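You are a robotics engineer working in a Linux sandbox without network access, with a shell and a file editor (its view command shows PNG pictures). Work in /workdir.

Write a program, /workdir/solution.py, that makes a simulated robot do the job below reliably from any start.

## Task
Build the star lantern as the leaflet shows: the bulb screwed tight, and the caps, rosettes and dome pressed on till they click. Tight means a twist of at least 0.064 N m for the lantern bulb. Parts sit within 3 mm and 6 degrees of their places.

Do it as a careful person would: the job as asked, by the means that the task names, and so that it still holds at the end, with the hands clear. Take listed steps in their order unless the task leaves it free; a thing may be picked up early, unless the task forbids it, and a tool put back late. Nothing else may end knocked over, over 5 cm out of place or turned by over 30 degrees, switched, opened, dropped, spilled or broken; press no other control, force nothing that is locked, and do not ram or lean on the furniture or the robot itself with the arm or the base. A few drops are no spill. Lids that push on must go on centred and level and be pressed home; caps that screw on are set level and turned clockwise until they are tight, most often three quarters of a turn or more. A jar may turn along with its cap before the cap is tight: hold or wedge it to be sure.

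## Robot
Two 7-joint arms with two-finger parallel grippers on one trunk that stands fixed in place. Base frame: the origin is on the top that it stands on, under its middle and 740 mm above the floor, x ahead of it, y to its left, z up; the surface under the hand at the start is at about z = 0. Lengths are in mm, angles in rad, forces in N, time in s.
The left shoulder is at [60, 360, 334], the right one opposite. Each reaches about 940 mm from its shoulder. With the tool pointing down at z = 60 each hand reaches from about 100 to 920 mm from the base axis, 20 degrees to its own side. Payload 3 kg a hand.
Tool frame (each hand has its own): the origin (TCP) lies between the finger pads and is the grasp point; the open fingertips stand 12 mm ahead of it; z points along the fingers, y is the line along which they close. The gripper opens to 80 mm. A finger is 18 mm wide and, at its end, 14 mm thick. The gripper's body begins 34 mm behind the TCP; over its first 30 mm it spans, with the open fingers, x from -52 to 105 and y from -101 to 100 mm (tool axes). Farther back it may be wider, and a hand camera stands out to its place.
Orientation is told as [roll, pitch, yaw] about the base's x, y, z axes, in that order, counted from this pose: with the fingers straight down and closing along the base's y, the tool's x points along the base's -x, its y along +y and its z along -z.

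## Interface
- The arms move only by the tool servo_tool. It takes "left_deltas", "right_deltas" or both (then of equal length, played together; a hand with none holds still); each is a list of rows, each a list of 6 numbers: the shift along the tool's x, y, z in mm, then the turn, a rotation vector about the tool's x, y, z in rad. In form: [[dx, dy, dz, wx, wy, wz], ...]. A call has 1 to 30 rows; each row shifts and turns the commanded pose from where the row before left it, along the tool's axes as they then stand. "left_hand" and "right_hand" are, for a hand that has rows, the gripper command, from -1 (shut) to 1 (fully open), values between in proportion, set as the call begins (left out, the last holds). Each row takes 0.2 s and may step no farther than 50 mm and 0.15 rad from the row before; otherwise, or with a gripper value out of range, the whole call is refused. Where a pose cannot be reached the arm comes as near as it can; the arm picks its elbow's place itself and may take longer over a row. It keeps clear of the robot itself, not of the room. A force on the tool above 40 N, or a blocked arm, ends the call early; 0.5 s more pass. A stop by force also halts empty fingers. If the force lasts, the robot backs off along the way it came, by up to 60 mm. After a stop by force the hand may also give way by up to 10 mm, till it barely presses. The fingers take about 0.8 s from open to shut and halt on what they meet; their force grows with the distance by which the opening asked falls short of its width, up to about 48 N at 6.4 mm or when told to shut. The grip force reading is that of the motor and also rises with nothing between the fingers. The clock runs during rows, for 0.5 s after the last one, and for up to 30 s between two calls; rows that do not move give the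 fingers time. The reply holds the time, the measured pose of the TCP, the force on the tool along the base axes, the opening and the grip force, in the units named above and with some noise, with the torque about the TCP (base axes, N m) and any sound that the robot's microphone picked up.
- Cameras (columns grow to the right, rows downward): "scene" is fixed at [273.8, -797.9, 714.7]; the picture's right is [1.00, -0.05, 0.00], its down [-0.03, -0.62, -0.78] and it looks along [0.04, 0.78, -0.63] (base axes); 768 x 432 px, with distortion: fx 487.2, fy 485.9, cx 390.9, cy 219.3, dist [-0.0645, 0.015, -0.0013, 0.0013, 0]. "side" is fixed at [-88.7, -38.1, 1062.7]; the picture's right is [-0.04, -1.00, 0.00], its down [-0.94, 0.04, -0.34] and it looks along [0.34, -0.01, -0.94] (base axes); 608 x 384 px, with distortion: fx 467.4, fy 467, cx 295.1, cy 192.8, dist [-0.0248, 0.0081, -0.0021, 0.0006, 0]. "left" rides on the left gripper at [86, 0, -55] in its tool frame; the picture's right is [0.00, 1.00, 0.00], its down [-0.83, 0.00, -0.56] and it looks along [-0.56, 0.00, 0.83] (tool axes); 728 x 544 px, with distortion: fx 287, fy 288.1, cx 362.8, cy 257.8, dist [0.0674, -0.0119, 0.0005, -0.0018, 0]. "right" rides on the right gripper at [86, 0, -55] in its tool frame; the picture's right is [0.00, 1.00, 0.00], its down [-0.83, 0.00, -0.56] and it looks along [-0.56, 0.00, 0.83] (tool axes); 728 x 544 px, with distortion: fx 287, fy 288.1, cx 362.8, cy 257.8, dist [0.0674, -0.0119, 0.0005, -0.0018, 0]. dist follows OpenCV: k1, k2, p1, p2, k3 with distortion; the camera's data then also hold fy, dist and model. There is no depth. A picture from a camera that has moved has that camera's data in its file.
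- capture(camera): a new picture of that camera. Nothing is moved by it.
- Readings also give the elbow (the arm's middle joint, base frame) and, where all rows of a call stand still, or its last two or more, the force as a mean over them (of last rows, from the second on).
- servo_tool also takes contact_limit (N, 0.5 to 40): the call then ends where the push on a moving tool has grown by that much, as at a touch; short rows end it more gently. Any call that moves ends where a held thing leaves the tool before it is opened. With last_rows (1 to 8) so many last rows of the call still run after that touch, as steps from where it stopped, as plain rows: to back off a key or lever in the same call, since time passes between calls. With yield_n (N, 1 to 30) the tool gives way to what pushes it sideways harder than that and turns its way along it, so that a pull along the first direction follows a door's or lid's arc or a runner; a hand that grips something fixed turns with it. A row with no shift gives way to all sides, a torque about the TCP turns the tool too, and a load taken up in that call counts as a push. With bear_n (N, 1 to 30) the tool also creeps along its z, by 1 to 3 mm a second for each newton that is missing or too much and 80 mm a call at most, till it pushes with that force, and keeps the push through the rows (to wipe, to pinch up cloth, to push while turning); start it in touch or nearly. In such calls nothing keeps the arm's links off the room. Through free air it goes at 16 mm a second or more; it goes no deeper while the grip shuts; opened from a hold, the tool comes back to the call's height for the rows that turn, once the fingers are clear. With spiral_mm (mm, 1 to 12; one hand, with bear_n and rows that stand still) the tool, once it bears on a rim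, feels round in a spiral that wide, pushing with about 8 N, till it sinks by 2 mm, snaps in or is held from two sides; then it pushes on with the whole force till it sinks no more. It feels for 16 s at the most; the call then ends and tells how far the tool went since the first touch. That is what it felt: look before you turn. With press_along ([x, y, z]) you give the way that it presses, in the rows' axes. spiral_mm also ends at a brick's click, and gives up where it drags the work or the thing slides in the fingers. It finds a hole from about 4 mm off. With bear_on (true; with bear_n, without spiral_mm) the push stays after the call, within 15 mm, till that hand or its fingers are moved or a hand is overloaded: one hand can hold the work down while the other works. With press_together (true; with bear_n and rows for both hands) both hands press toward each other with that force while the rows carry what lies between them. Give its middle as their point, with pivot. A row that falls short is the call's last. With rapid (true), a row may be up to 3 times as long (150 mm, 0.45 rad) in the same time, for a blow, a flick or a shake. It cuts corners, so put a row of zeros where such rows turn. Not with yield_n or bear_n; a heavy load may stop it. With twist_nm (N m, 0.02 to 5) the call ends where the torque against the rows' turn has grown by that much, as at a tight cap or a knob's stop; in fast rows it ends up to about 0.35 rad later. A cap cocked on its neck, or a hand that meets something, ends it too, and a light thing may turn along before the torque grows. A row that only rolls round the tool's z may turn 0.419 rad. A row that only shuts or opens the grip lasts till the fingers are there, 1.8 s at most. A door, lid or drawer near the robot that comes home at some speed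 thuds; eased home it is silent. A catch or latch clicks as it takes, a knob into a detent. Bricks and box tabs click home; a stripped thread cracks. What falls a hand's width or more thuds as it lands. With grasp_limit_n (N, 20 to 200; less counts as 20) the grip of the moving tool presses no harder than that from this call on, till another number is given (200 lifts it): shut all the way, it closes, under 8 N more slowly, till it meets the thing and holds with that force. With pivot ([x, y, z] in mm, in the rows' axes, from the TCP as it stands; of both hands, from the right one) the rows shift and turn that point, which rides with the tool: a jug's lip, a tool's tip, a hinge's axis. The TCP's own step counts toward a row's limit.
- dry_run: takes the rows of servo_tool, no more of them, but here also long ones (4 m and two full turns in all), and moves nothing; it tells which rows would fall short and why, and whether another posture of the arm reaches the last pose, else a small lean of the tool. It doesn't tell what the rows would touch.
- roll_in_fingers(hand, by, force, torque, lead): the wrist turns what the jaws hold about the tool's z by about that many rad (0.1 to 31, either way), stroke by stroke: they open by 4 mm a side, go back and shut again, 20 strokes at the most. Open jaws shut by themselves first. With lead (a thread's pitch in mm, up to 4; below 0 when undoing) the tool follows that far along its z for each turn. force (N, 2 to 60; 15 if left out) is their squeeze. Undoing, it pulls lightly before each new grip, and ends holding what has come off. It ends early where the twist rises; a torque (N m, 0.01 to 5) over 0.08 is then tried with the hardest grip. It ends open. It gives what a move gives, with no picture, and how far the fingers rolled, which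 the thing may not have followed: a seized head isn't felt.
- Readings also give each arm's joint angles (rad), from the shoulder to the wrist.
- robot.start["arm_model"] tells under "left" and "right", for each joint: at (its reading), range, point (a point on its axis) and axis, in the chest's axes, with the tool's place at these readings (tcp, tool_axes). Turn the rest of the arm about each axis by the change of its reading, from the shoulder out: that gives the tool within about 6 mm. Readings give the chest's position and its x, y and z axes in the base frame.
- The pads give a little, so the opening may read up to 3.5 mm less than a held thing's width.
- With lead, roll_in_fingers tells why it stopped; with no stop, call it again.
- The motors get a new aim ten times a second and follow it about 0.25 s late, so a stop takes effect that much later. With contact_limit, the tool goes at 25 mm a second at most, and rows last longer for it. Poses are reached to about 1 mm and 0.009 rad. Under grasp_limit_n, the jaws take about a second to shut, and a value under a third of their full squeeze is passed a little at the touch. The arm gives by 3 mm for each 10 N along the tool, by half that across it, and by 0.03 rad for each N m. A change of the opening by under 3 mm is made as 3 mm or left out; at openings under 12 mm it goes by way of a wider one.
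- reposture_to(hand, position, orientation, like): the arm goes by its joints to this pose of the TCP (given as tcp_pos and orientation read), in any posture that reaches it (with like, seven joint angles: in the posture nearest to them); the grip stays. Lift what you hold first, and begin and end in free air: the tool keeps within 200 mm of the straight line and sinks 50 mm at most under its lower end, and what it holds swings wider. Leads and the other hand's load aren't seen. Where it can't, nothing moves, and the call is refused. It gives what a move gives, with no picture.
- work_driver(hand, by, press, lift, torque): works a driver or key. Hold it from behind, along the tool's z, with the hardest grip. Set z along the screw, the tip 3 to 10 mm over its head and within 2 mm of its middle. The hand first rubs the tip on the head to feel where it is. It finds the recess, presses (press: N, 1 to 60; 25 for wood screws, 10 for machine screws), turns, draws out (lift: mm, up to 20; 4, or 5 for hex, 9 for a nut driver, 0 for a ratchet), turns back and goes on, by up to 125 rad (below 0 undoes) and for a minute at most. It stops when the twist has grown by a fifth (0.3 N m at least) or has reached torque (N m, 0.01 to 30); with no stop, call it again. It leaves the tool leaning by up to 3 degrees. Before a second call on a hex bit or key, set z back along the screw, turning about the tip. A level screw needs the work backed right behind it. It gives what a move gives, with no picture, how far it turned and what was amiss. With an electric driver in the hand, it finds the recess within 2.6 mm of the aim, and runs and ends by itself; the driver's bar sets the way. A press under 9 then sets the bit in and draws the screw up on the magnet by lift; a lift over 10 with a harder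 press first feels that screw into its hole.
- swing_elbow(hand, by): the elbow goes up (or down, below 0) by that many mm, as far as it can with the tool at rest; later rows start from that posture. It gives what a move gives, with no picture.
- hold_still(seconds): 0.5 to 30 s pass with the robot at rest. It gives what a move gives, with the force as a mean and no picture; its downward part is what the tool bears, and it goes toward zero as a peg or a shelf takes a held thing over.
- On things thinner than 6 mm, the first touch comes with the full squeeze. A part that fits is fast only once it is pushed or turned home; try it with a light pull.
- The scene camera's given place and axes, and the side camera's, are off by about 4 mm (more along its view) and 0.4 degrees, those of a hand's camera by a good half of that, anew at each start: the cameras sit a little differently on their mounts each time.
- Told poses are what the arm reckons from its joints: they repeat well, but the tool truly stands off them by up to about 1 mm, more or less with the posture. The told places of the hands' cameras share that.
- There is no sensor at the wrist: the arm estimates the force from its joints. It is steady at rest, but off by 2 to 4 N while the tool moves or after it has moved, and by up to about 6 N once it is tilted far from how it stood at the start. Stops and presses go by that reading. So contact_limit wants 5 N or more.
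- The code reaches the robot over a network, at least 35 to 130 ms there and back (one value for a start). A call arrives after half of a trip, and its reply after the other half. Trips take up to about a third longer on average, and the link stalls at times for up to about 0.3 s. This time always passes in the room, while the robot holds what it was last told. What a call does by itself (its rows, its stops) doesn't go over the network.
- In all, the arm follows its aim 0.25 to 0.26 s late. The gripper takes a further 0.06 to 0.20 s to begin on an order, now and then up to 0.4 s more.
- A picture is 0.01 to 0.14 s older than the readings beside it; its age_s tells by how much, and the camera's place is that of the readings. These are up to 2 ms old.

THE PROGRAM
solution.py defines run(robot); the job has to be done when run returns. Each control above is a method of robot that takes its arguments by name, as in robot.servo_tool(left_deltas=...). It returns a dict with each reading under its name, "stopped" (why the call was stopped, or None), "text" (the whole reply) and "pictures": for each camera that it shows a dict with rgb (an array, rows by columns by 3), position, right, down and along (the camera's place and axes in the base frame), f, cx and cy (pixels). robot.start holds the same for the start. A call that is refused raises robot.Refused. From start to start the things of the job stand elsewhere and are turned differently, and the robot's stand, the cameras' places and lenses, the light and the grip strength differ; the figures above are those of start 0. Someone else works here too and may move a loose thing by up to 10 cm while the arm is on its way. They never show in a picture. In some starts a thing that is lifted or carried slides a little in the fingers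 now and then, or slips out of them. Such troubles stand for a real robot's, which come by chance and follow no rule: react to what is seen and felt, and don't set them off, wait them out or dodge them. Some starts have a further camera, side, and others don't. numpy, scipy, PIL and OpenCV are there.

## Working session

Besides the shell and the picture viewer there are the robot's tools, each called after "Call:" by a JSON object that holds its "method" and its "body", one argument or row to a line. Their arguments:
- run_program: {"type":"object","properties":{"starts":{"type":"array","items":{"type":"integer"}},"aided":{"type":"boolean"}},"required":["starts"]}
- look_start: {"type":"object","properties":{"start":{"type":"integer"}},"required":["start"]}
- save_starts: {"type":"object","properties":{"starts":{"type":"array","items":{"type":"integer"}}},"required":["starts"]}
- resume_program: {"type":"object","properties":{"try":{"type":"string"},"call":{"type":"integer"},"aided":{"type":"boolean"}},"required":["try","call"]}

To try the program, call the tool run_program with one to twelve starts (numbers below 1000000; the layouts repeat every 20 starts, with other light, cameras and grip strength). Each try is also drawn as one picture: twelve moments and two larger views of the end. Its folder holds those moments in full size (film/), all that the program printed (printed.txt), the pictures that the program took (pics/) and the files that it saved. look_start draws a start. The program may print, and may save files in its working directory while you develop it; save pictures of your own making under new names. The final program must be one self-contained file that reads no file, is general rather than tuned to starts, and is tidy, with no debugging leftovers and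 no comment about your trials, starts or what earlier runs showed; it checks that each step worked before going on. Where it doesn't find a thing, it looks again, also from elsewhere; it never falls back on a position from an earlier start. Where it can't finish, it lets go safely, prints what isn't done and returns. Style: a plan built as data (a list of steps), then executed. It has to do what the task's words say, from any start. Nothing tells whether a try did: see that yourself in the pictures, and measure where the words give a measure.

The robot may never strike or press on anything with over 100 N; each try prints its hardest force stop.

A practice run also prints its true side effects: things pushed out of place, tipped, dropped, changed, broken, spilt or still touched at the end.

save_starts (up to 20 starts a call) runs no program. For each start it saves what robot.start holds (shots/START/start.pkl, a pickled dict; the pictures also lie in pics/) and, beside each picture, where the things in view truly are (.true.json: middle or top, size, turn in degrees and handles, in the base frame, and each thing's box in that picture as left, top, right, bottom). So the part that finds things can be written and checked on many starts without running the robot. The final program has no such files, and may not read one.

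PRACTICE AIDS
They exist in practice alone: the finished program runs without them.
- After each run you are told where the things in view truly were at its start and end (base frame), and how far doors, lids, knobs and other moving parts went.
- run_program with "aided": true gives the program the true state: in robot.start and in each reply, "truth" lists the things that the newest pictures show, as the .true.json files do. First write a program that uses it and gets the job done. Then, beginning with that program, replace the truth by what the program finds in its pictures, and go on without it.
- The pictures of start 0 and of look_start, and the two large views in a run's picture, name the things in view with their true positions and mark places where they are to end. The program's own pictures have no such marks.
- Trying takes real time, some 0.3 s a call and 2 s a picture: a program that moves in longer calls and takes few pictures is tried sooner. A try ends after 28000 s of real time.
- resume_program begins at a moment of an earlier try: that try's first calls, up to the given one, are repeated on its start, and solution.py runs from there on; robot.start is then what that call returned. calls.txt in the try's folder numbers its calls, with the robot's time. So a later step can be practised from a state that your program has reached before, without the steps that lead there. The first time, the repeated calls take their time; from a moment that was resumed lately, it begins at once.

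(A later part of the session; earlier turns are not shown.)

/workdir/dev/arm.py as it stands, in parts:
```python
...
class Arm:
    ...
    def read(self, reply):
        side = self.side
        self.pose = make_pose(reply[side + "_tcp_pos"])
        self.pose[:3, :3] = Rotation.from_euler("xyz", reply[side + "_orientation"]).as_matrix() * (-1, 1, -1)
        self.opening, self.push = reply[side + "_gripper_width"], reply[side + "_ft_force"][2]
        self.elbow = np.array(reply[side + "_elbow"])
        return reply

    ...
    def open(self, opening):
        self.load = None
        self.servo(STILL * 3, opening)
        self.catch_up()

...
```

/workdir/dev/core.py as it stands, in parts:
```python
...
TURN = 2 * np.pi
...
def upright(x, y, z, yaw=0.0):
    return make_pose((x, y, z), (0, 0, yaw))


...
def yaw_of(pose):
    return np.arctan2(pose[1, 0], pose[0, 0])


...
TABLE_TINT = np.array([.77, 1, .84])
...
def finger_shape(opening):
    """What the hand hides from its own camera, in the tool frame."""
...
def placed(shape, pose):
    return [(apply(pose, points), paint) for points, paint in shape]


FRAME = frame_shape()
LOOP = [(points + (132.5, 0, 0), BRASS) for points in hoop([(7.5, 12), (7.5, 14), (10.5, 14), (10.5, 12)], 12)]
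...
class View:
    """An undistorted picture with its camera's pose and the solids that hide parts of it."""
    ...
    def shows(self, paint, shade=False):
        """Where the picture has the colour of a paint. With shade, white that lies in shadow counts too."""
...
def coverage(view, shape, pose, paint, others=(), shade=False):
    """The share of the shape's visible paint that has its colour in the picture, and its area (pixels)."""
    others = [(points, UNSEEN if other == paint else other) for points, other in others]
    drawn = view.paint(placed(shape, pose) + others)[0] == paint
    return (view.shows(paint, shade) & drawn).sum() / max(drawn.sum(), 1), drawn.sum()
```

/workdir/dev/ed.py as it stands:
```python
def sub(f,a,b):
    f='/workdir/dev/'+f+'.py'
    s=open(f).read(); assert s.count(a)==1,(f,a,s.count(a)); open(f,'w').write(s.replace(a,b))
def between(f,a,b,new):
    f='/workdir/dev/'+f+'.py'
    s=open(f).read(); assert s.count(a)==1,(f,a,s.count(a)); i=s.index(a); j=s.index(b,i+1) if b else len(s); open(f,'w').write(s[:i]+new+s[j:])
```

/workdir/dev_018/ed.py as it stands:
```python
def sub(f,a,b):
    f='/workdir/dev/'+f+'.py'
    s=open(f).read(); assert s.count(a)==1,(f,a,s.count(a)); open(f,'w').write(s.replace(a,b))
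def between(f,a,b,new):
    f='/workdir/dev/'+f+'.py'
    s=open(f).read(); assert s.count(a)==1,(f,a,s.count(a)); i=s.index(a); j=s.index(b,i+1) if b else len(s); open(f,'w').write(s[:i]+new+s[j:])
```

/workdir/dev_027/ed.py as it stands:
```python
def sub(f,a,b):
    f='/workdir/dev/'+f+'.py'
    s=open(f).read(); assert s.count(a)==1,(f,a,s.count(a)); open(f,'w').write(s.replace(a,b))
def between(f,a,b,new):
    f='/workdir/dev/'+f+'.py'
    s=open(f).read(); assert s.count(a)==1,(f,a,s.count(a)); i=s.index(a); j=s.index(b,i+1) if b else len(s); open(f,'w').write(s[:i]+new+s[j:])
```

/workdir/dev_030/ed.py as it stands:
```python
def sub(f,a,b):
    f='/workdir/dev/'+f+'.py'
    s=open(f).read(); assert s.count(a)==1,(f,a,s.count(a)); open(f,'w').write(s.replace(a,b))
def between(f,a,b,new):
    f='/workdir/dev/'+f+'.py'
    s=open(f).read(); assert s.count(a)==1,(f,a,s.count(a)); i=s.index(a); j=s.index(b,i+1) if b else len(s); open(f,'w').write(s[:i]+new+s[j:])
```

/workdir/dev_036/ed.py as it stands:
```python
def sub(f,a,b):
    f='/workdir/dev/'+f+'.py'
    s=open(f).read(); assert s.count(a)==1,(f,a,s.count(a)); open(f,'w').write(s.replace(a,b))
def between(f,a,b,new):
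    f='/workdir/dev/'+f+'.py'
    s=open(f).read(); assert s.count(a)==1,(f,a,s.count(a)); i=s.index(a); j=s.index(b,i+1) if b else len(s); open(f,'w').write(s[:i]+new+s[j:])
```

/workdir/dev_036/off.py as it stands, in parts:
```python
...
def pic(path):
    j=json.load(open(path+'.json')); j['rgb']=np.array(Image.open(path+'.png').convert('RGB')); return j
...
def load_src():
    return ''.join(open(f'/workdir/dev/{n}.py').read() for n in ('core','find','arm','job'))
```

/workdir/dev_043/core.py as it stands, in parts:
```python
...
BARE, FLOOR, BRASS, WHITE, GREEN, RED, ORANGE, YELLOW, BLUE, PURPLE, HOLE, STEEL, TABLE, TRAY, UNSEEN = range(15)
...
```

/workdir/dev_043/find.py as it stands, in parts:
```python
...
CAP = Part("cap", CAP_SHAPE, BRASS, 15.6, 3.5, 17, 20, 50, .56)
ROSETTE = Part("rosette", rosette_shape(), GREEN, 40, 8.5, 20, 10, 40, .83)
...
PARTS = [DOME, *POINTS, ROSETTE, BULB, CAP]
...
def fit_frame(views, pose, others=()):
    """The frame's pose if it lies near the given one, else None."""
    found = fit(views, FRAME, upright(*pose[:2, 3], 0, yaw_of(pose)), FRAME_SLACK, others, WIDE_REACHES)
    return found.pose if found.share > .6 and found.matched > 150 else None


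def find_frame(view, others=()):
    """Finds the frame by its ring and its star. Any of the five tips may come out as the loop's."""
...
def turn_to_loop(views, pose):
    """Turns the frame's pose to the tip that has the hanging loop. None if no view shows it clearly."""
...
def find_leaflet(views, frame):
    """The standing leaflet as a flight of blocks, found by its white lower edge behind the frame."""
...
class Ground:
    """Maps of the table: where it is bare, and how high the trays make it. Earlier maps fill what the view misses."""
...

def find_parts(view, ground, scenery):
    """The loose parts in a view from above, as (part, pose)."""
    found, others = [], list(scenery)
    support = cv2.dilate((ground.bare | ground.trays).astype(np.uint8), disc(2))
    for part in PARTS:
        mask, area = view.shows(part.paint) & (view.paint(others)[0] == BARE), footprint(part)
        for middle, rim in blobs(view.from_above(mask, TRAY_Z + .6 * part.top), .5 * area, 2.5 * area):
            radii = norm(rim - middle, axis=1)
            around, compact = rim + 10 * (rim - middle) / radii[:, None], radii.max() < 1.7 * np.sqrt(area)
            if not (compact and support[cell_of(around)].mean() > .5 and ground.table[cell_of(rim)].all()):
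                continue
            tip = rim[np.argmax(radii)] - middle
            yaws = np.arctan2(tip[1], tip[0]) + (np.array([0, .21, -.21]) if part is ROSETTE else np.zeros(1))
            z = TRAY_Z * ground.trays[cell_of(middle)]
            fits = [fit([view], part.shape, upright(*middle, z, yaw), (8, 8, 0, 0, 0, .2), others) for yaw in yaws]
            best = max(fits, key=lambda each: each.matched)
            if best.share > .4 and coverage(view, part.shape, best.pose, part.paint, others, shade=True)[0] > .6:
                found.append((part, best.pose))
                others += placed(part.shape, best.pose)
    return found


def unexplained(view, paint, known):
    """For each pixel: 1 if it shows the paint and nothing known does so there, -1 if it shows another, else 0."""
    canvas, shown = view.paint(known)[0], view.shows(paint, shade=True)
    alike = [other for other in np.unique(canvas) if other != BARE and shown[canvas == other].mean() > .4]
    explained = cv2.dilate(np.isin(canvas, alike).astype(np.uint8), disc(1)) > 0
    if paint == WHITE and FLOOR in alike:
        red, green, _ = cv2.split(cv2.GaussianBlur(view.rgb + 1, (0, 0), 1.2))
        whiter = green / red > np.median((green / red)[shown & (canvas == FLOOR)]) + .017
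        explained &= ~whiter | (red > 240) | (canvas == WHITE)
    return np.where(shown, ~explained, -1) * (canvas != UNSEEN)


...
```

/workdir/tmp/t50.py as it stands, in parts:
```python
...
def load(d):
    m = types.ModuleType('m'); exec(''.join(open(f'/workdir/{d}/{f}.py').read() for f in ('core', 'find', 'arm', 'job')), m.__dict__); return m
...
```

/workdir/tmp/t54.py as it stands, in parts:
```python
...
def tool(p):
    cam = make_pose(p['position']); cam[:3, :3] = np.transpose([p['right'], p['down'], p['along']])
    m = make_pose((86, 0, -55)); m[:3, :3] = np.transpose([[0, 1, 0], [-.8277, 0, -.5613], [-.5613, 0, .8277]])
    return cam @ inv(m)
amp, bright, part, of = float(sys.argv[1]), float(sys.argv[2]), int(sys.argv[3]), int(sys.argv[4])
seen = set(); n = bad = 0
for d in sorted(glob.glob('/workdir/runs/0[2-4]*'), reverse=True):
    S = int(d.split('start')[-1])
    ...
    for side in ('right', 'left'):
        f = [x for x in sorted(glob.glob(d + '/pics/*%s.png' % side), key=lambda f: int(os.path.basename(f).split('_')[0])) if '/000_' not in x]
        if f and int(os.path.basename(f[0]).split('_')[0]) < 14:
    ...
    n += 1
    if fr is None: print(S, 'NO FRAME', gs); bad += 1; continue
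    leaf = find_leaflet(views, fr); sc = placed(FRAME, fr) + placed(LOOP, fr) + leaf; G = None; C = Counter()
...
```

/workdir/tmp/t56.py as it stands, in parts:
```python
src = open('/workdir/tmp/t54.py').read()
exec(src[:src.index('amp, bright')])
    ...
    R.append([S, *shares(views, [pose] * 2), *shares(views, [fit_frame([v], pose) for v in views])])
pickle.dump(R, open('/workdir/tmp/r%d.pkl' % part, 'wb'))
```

```bash
cd /workdir && python3 - <<'EOF'
exec(open('/workdir/dev/ed.py').read())
between('find', 'def turn_to_loop(views, pose):', 'def find_leaflet', '''def turn_to_loop(views, pose):
    """Turns the frame's pose to the tip that has the hanging loop. None if no view shows it clearly."""
    turns = [upright(0, 0, 0, k * TURN / 5) for k in range(5)]
    brass, area = np.zeros(5), np.zeros(5)
    for view in views:
        refitted = fit_frame([view], pose)
        here = pose if refitted is None else refitted
        seen = np.array([coverage(view, LOOP, here @ turn, BRASS, placed(FRAME, here)) for turn in turns])
        brass, area = brass + seen.prod(1), area + seen[:, 1]
    shares = brass / (area + 30)
    second, best = np.sort(shares)[-2:]
    return pose @ turns[np.argmax(shares)] if best > max(.15, 2.5 * second) else None


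''')
EOF
cat > tmp/t57.py <<'EOF'
src = open('/workdir/tmp/t54.py').read()
exec(src[:src.index('amp, bright')])
part, of = int(sys.argv[1]), int(sys.argv[2]); seen = set(); R = []
_cov, _fit = coverage, fit; last = []
def fit(*a, **k):
    r = _fit(*a, **k); last.append(r); return r
src_fp = load_src(); src_fp = src_fp[src_fp.index('def find_parts'):src_fp.index('def unexplained')]
exec(src_fp.replace("            if best.share > .4 and", "            R.append((S, part.name, best.share, coverage(view, part.shape, best.pose, part.paint, others, shade=True)[0], *best.pose[:2, 3], view.pose[1, 3]))\n            if best.share > .4 and"))
for d in sorted(glob.glob('/workdir/runs/0[2-4]*'), reverse=True):
    S = int(d.split('start')[-1])
    if S in seen or S % of != part or d.split('/')[-1][:3] in ('038', '039', '040', '042'): continue
    ps = []
    for side in ('right', 'left'):
        f = [x for x in sorted(glob.glob(d + '/pics/*%s.png' % side), key=lambda f: int(os.path.basename(f).split('_')[0])) if '/000_' not in x]
        if len(f) > 1 and int(os.path.basename(f[1]).split('_')[0]) < 14:
            p = pic(f[1][:-4])
            if p['along'][2] < -.99 and p['position'][2] > 350: ps.append(p)
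    if len(ps) < 2: continue
    seen.add(S); views = []
    for p in ps:
        hid = placed(finger_shape(80), tool(p)); v = View(p, np.eye(4), hid); t = np.median(v.rgb[v.shows(TABLE_UNDER_CAST)], 0)
        views.append(View(p, np.eye(4), hid, TABLE_TINT * t[1] / t))
    fr = None
    for v in views[::-1]:
        pose = find_frame(v); fr = None if pose is None else turn_to_loop(views, pose)
        if fr is not None: break
    if fr is None: print(S, 'NO FRAME'); continue
    R.append((S, 'frame', np.degrees(yaw_of(fr)), 0, *fr[:2, 3], 0))
    leaf = find_leaflet(views, fr); G = None; C = Counter()
    for v, sg in zip(views, (-1, 1)):
        own = fit_frame([v], fr); own = fr if own is None else own
        sc = placed(FRAME, own) + placed(LOOP, own) + leaf
        G = Ground(v, sc, G); C += Counter(p.name for p, T in find_parts(v, G, sc) if sg * (T[1, 3] - fr[1, 3]) > 0)
    want = Counter({p.name: 5 if p in (CAP, ROSETTE) else 1 for p in PARTS})
    if C != want or not leaf: print(S, 'missing', dict(want - C), 'extra', dict(C - want), 'leaflet', bool(leaf))
pickle.dump(R, open('/workdir/tmp/r%d.pkl' % part, 'wb'))
EOF
(python3 tmp/t57.py 0 2 & python3 tmp/t57.py 1 2; wait); python3 - <<'EOF'
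import pickle, numpy as np
np.set_printoptions(precision=2, suppress=True, linewidth=160)
R = pickle.load(open('/workdir/tmp/r0.pkl', 'rb')) + pickle.load(open('/workdir/tmp/r1.pkl', 'rb'))
F = {r[0]: r for r in R if r[1] == 'frame'}
print('yaw spread per layout', [round(float(np.ptp([f[2] % 360 if abs(f[2]) > 100 else f[2] for s, f in F.items() if s % 20 == k])), 1) for k in range(20)])
for name in sorted({r[1] for r in R} - {'frame'}):
    A = np.array([(r[0], r[2], r[3]) for r in R if r[1] == name and abs(r[5] - r[6]) < 260 and (r[6] > 0) == (name not in ('cap', 'rosette', 'bulb'))])
    print(name, len(A), 'share', np.quantile(A[:, 1], (0, .02, .1, .5)), 'cover', np.quantile(A[:, 2], (0, .02, .1, .5)), A[np.argsort(A[:, 1])[:2], 0], A[np.argsort(A[:, 2])[:2], 0])
EOF
```

```text
203 missing {'dome': 1} extra {} leaflet True
143 missing {} extra {'cap': 1} leaflet True
70 missing {'dome': 1} extra {} leaflet True
yaw spread per layout [0.6, 0.4, 0.8, 0.5, 0.5, 0.3, 0.5, 0.3, 0.5, 0.3, 0.5, 0.4, 0.3, 0.6, 0.2, 0.4, 0.3, 0.4, 0.3, 0.3]
blue point 107 share [0.53 0.57 0.67 0.89] cover [0.99 0.99 0.99 1.  ] [62.  9.] [203. 106.]
bulb 108 share [0.   0.82 0.88 1.  ] cover [0.24 0.91 0.94 0.98] [ 26. 100.] [ 26. 123.]
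cap 535 share [0.55 0.64 0.77 0.91] cover [0.62 0.64 0.67 0.71] [ 59. 209.] [116. 206.]
dome 108 share [0.21 0.39 0.46 0.54] cover [0.38 1.   1.   1.  ] [100. 203.] [100.  66.]
orange point 107 share [0.66 0.68 0.74 0.92] cover [0.98 0.98 0.98 0.99] [134. 132.] [107. 140.]
purple point 107 share [0.72 0.81 0.86 0.94] cover [0.99 0.99 0.99 1.  ] [107. 216.] [66. 54.]
red point 107 share [0.53 0.54 0.61 0.81] cover [0.99 0.99 0.99 1.  ] [223. 132.] [104.  35.]
rosette 535 share [0.66 0.76 0.82 0.92] cover [0.8  0.84 0.87 0.9 ] [218. 139.] [208. 116.]
yellow point 107 share [0.58 0.61 0.68 0.89] cover [0.98 0.99 0.99 1.  ] [ 45. 209.] [118. 100.]
```

```bash
cd /workdir && python3 - <<'EOF'
import glob, re, numpy as np, collections, pickle
np.set_printoptions(precision=2, suppress=True, linewidth=160)
D = collections.defaultdict(list)
for f in glob.glob('/workdir/runs/0[234]*/log.txt'):
    if f.split('/')[-2][:3] < '025': continue
    part = None; L = open(f).read().split('\n')
    for i, l in enumerate(L):
        if l.startswith('> pick'): part = l[7:]
        m = re.match(r'~ #\d+ look_again .* n(\d+) s([\d.]+)', l)
        if m and L[i + 1].startswith('COVER'):
            D[part].append((float(m[2]), float(L[i + 1].split()[2]), f.split('/')[-2]))
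for p, v in D.items():
    A = np.array([x[:2] for x in v]); ok = (A[:, 0] >= .45) & (A[:, 1] >= .55)
    print(p, len(A), 'share', np.quantile(A[ok, 0], (0, .01, .1, .5)), 'cover', np.quantile(A[ok, 1], (0, .01, .1, .5)), 'rejected', sorted([x[:2] for x, o in zip(v, ok) if not o and x[1] > .3]))
R = pickle.load(open('/workdir/tmp/r0.pkl', 'rb')) + pickle.load(open('/workdir/tmp/r1.pkl', 'rb'))
print([(r[0], r[1], round(r[2], 2), round(float(r[3]), 2), round(r[4]), round(r[5]), round(r[6])) for r in R if r[1] != 'frame' and not (r[2] > .4 and r[3] > .6)])
EOF
```

```text
bulb 170 share [0.62 0.8  0.93 0.97] cover [0.77 0.84 0.9  0.94] rejected []
red point 86 share [0.73 0.78 0.87 0.94] cover [0.94 0.95 0.97 0.98] rejected []
blue point 104 share [0.76 0.77 0.88 0.94] cover [0.94 0.94 0.96 0.98] rejected []
purple point 96 share [0.73 0.78 0.88 0.94] cover [0.91 0.91 0.95 0.98] rejected []
dome 195 share [0.5  0.52 0.6  0.91] cover [0.95 0.95 0.96 0.99] rejected []
orange point 112 share [0.62 0.65 0.8  0.92] cover [0.92 0.92 0.94 0.96] rejected []
yellow point 156 share [0.58 0.6  0.8  0.94] cover [0.91 0.92 0.93 0.96] rejected []
cap 460 share [0.64 0.69 0.8  0.89] cover [0.81 0.82 0.84 0.89] rejected []
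rosette 482 share [0.48 0.63 0.73 0.82] cover [0.81 0.91 0.93 0.94] rejected []
[(70, 'dome', 0.38, 1.0, 302, 228, 280), (8, 'bulb', 0.09, 0.49, 665, 433, 280), (208, 'bulb', 0.0, 0.5, 664, 431, 280), (204, 'dome', 0.0, 0.42, 577, -266, -279), (128, 'bulb', 0.09, 0.6, 667, 427, 281), (114, 'bulb', 0.22, 0.6, 664, 427, 280), (100, 'dome', 0.21, 0.38, 667, 321, 281), (108, 'bulb', 0.08, 0.5, 663, 433, 280), (28, 'bulb', 0.08, 0.56, 661, 430, 280), (26, 'bulb', 0.0, 0.24, 666, -316, -280), (59, 'bulb', 0.0, 0.25, 374, 714, 279), (203, 'dome', 0.37, 1.0, 297, 248, 280)]
```

```bash
cd /workdir && grep -n "share" dev/*.py | grep -v '^dev/x' | head -30 && cat mk.sh && diff <(cat dev_043/find.py) dev/find.py; diff dev_043/job.py dev/job.py; diff dev_043/core.py dev/core.py; diff dev_043/arm.py dev/arm.py
```

```text
dev/core.py:145:    lobes = [prism([polar(r, (k + share / 2) * TURN / 10) for r, share in lobe], 0, 16) for k in range(10)]
dev/core.py:297:Fit = namedtuple("Fit", "pose mount matched share")
dev/core.py:305:    number and share of outline samples that lie on an edge.
dev/core.py:335:    """The share of the shape's visible paint that has its colour in the picture, and its area (pixels)."""
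dev/core_v0.py:109:    lobes = [prism([polar(r, (k + share / 2) * TURN / 10) for r, share in lobe], 0, 16) for k in range(10)]
dev/core_v0.py:225:Fit = namedtuple("Fit", "pose mount matched share")
dev/core_v0.py:233:    number and share of outline samples that lie on an edge.
dev/dbg.py:24:        log(f"~ #{N[0]} {who} {six(r.pose)} d{six(inv(pose) @ r.pose)} n{r.matched} s{r.share:.2f}")
dev/exp1.py:11:    A.mount=r.mount; log('cal',six(r.pose),six(r.mount),r.matched,r.share); return r.pose
dev/exp1.py:13:    v=A.look(); r=fit([v],FRAME,F,(5,5,2,.004,.004,.05),others); log('frame',six(r.pose),r.matched,round(r.share,2)); return r.pose
dev/exp1.py:17:    r=fit(V,shape,P,(10,10,0,0,0,.2),reaches=(14,14,9,6,4,3,3)); P=r.pose; log('part',six(P),r.matched,round(r.share,2))
dev/exp1.py:19:    r=fit(V,shape,P,(10,10,2,0,0,.2)); P=r.pose; log('part',six(P),r.matched,round(r.share,2))
dev/exp1.py:24:    r=fit([v],shape,A.pose@H,(1.5,1.5,1.5,.02,.02,.1)); H=inv(A.pose)@r.pose; log('held',H[:3,3],six(r.pose)[3:],r.matched,round(r.share,2))
dev/exp2run.py:16:    r=fit([v],shape,F@seat,(1,1,3,.02,.02,.1),others); log('ends',six(inv(F@seat)@r.pose),r.share,'frame',six(F))
dev/find.py:27:    return found.pose if found.share > .6 and found.matched > 150 else None
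dev/find.py:53:    shares = brass / (area + 30)
dev/find.py:54:    second, best = np.sort(shares)[-2:]
dev/find.py:55:    return pose @ turns[np.argmax(shares)] if best > max(.15, 2.5 * second) else None
dev/find.py:135:            if best.share > .4 and coverage(view, part.shape, best.pose, part.paint, others, shade=True)[0] > .6:
dev/find.py:210:            poses += [poses[0] @ make_pose((0, 0, -share * part.top), (np.pi, 0, 0)) for share in (0, .65)]
dev/job.py:138:        if found.share < .65:
dev/job.py:310:            if found.share < .45 or coloured < .55:
dev/job.py:604:            self.done = [step for step, (share, area) in zip(self.done, seen) if share > .5 or area < 60]
#!/bin/bash
# mk.sh [final|extra.py]
cd /workdir
if [ "$1" = final ]; then cat dev/core.py dev/find.py dev/arm.py dev/job.py > solution.py; else cat dev/core.py dev/find.py dev/arm.py dev/job.py dev/dbg.py $1 > solution.py; fi
python3 -m py_compile solution.py && wc -l solution.py
46,50c46,53
<     poses = [pose @ upright(0, 0, 0, k * TURN / 5) for k in range(5)]
<     shares = np.zeros(5)
<     for k, turned in enumerate(poses):
<         seen = np.array([coverage(view, LOOP, turned, BRASS, placed(FRAME, pose)) for view in views])
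<         shares[k] = (seen[:, 0] * seen[:, 1]).sum() / (seen[:, 1].sum() + 30)
---
>     turns = [upright(0, 0, 0, k * TURN / 5) for k in range(5)]
>     brass, area = np.zeros(5), np.zeros(5)
>     for view in views:
>         refitted = fit_frame([view], pose)
>         here = pose if refitted is None else refitted
>         seen = np.array([coverage(view, LOOP, here @ turn, BRASS, placed(FRAME, here)) for turn in turns])
>         brass, area = brass + seen.prod(1), area + seen[:, 1]
>     shares = brass / (area + 30)
52c55
<     return poses[np.argmax(shares)] if best > max(.15, 2.5 * second) else None
---
>     return pose @ turns[np.argmax(shares)] if best > max(.15, 2.5 * second) else None
92c92,93
< BARE, FLOOR, BRASS, WHITE, GREEN, RED, ORANGE, YELLOW, BLUE, PURPLE, HOLE, STEEL, TABLE, TRAY, UNSEEN = range(15)
---
> (BARE, FLOOR, BRASS, WHITE, GREEN, RED, ORANGE, YELLOW, BLUE, PURPLE, HOLE, STEEL, TABLE, TRAY, UNSEEN,
>  TABLE_UNDER_CAST) = range(16)
102c103,104
<                 PURPLE: ((248, 300), (.38, 1), (.1, 1)), TABLE: ((100, 175), (.14, .5), (.12, 1))}
---
>                 PURPLE: ((248, 300), (.38, 1), (.1, 1)), TABLE: ((100, 175), (.14, .5), (.12, 1)),
>                 TABLE_UNDER_CAST: ((65, 195), (.1, .55), (.12, 1))}
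325c325
<         table = view.rgb[view.shows(TABLE)]
---
>         table = view.rgb[view.shows(TABLE_UNDER_CAST)]
```

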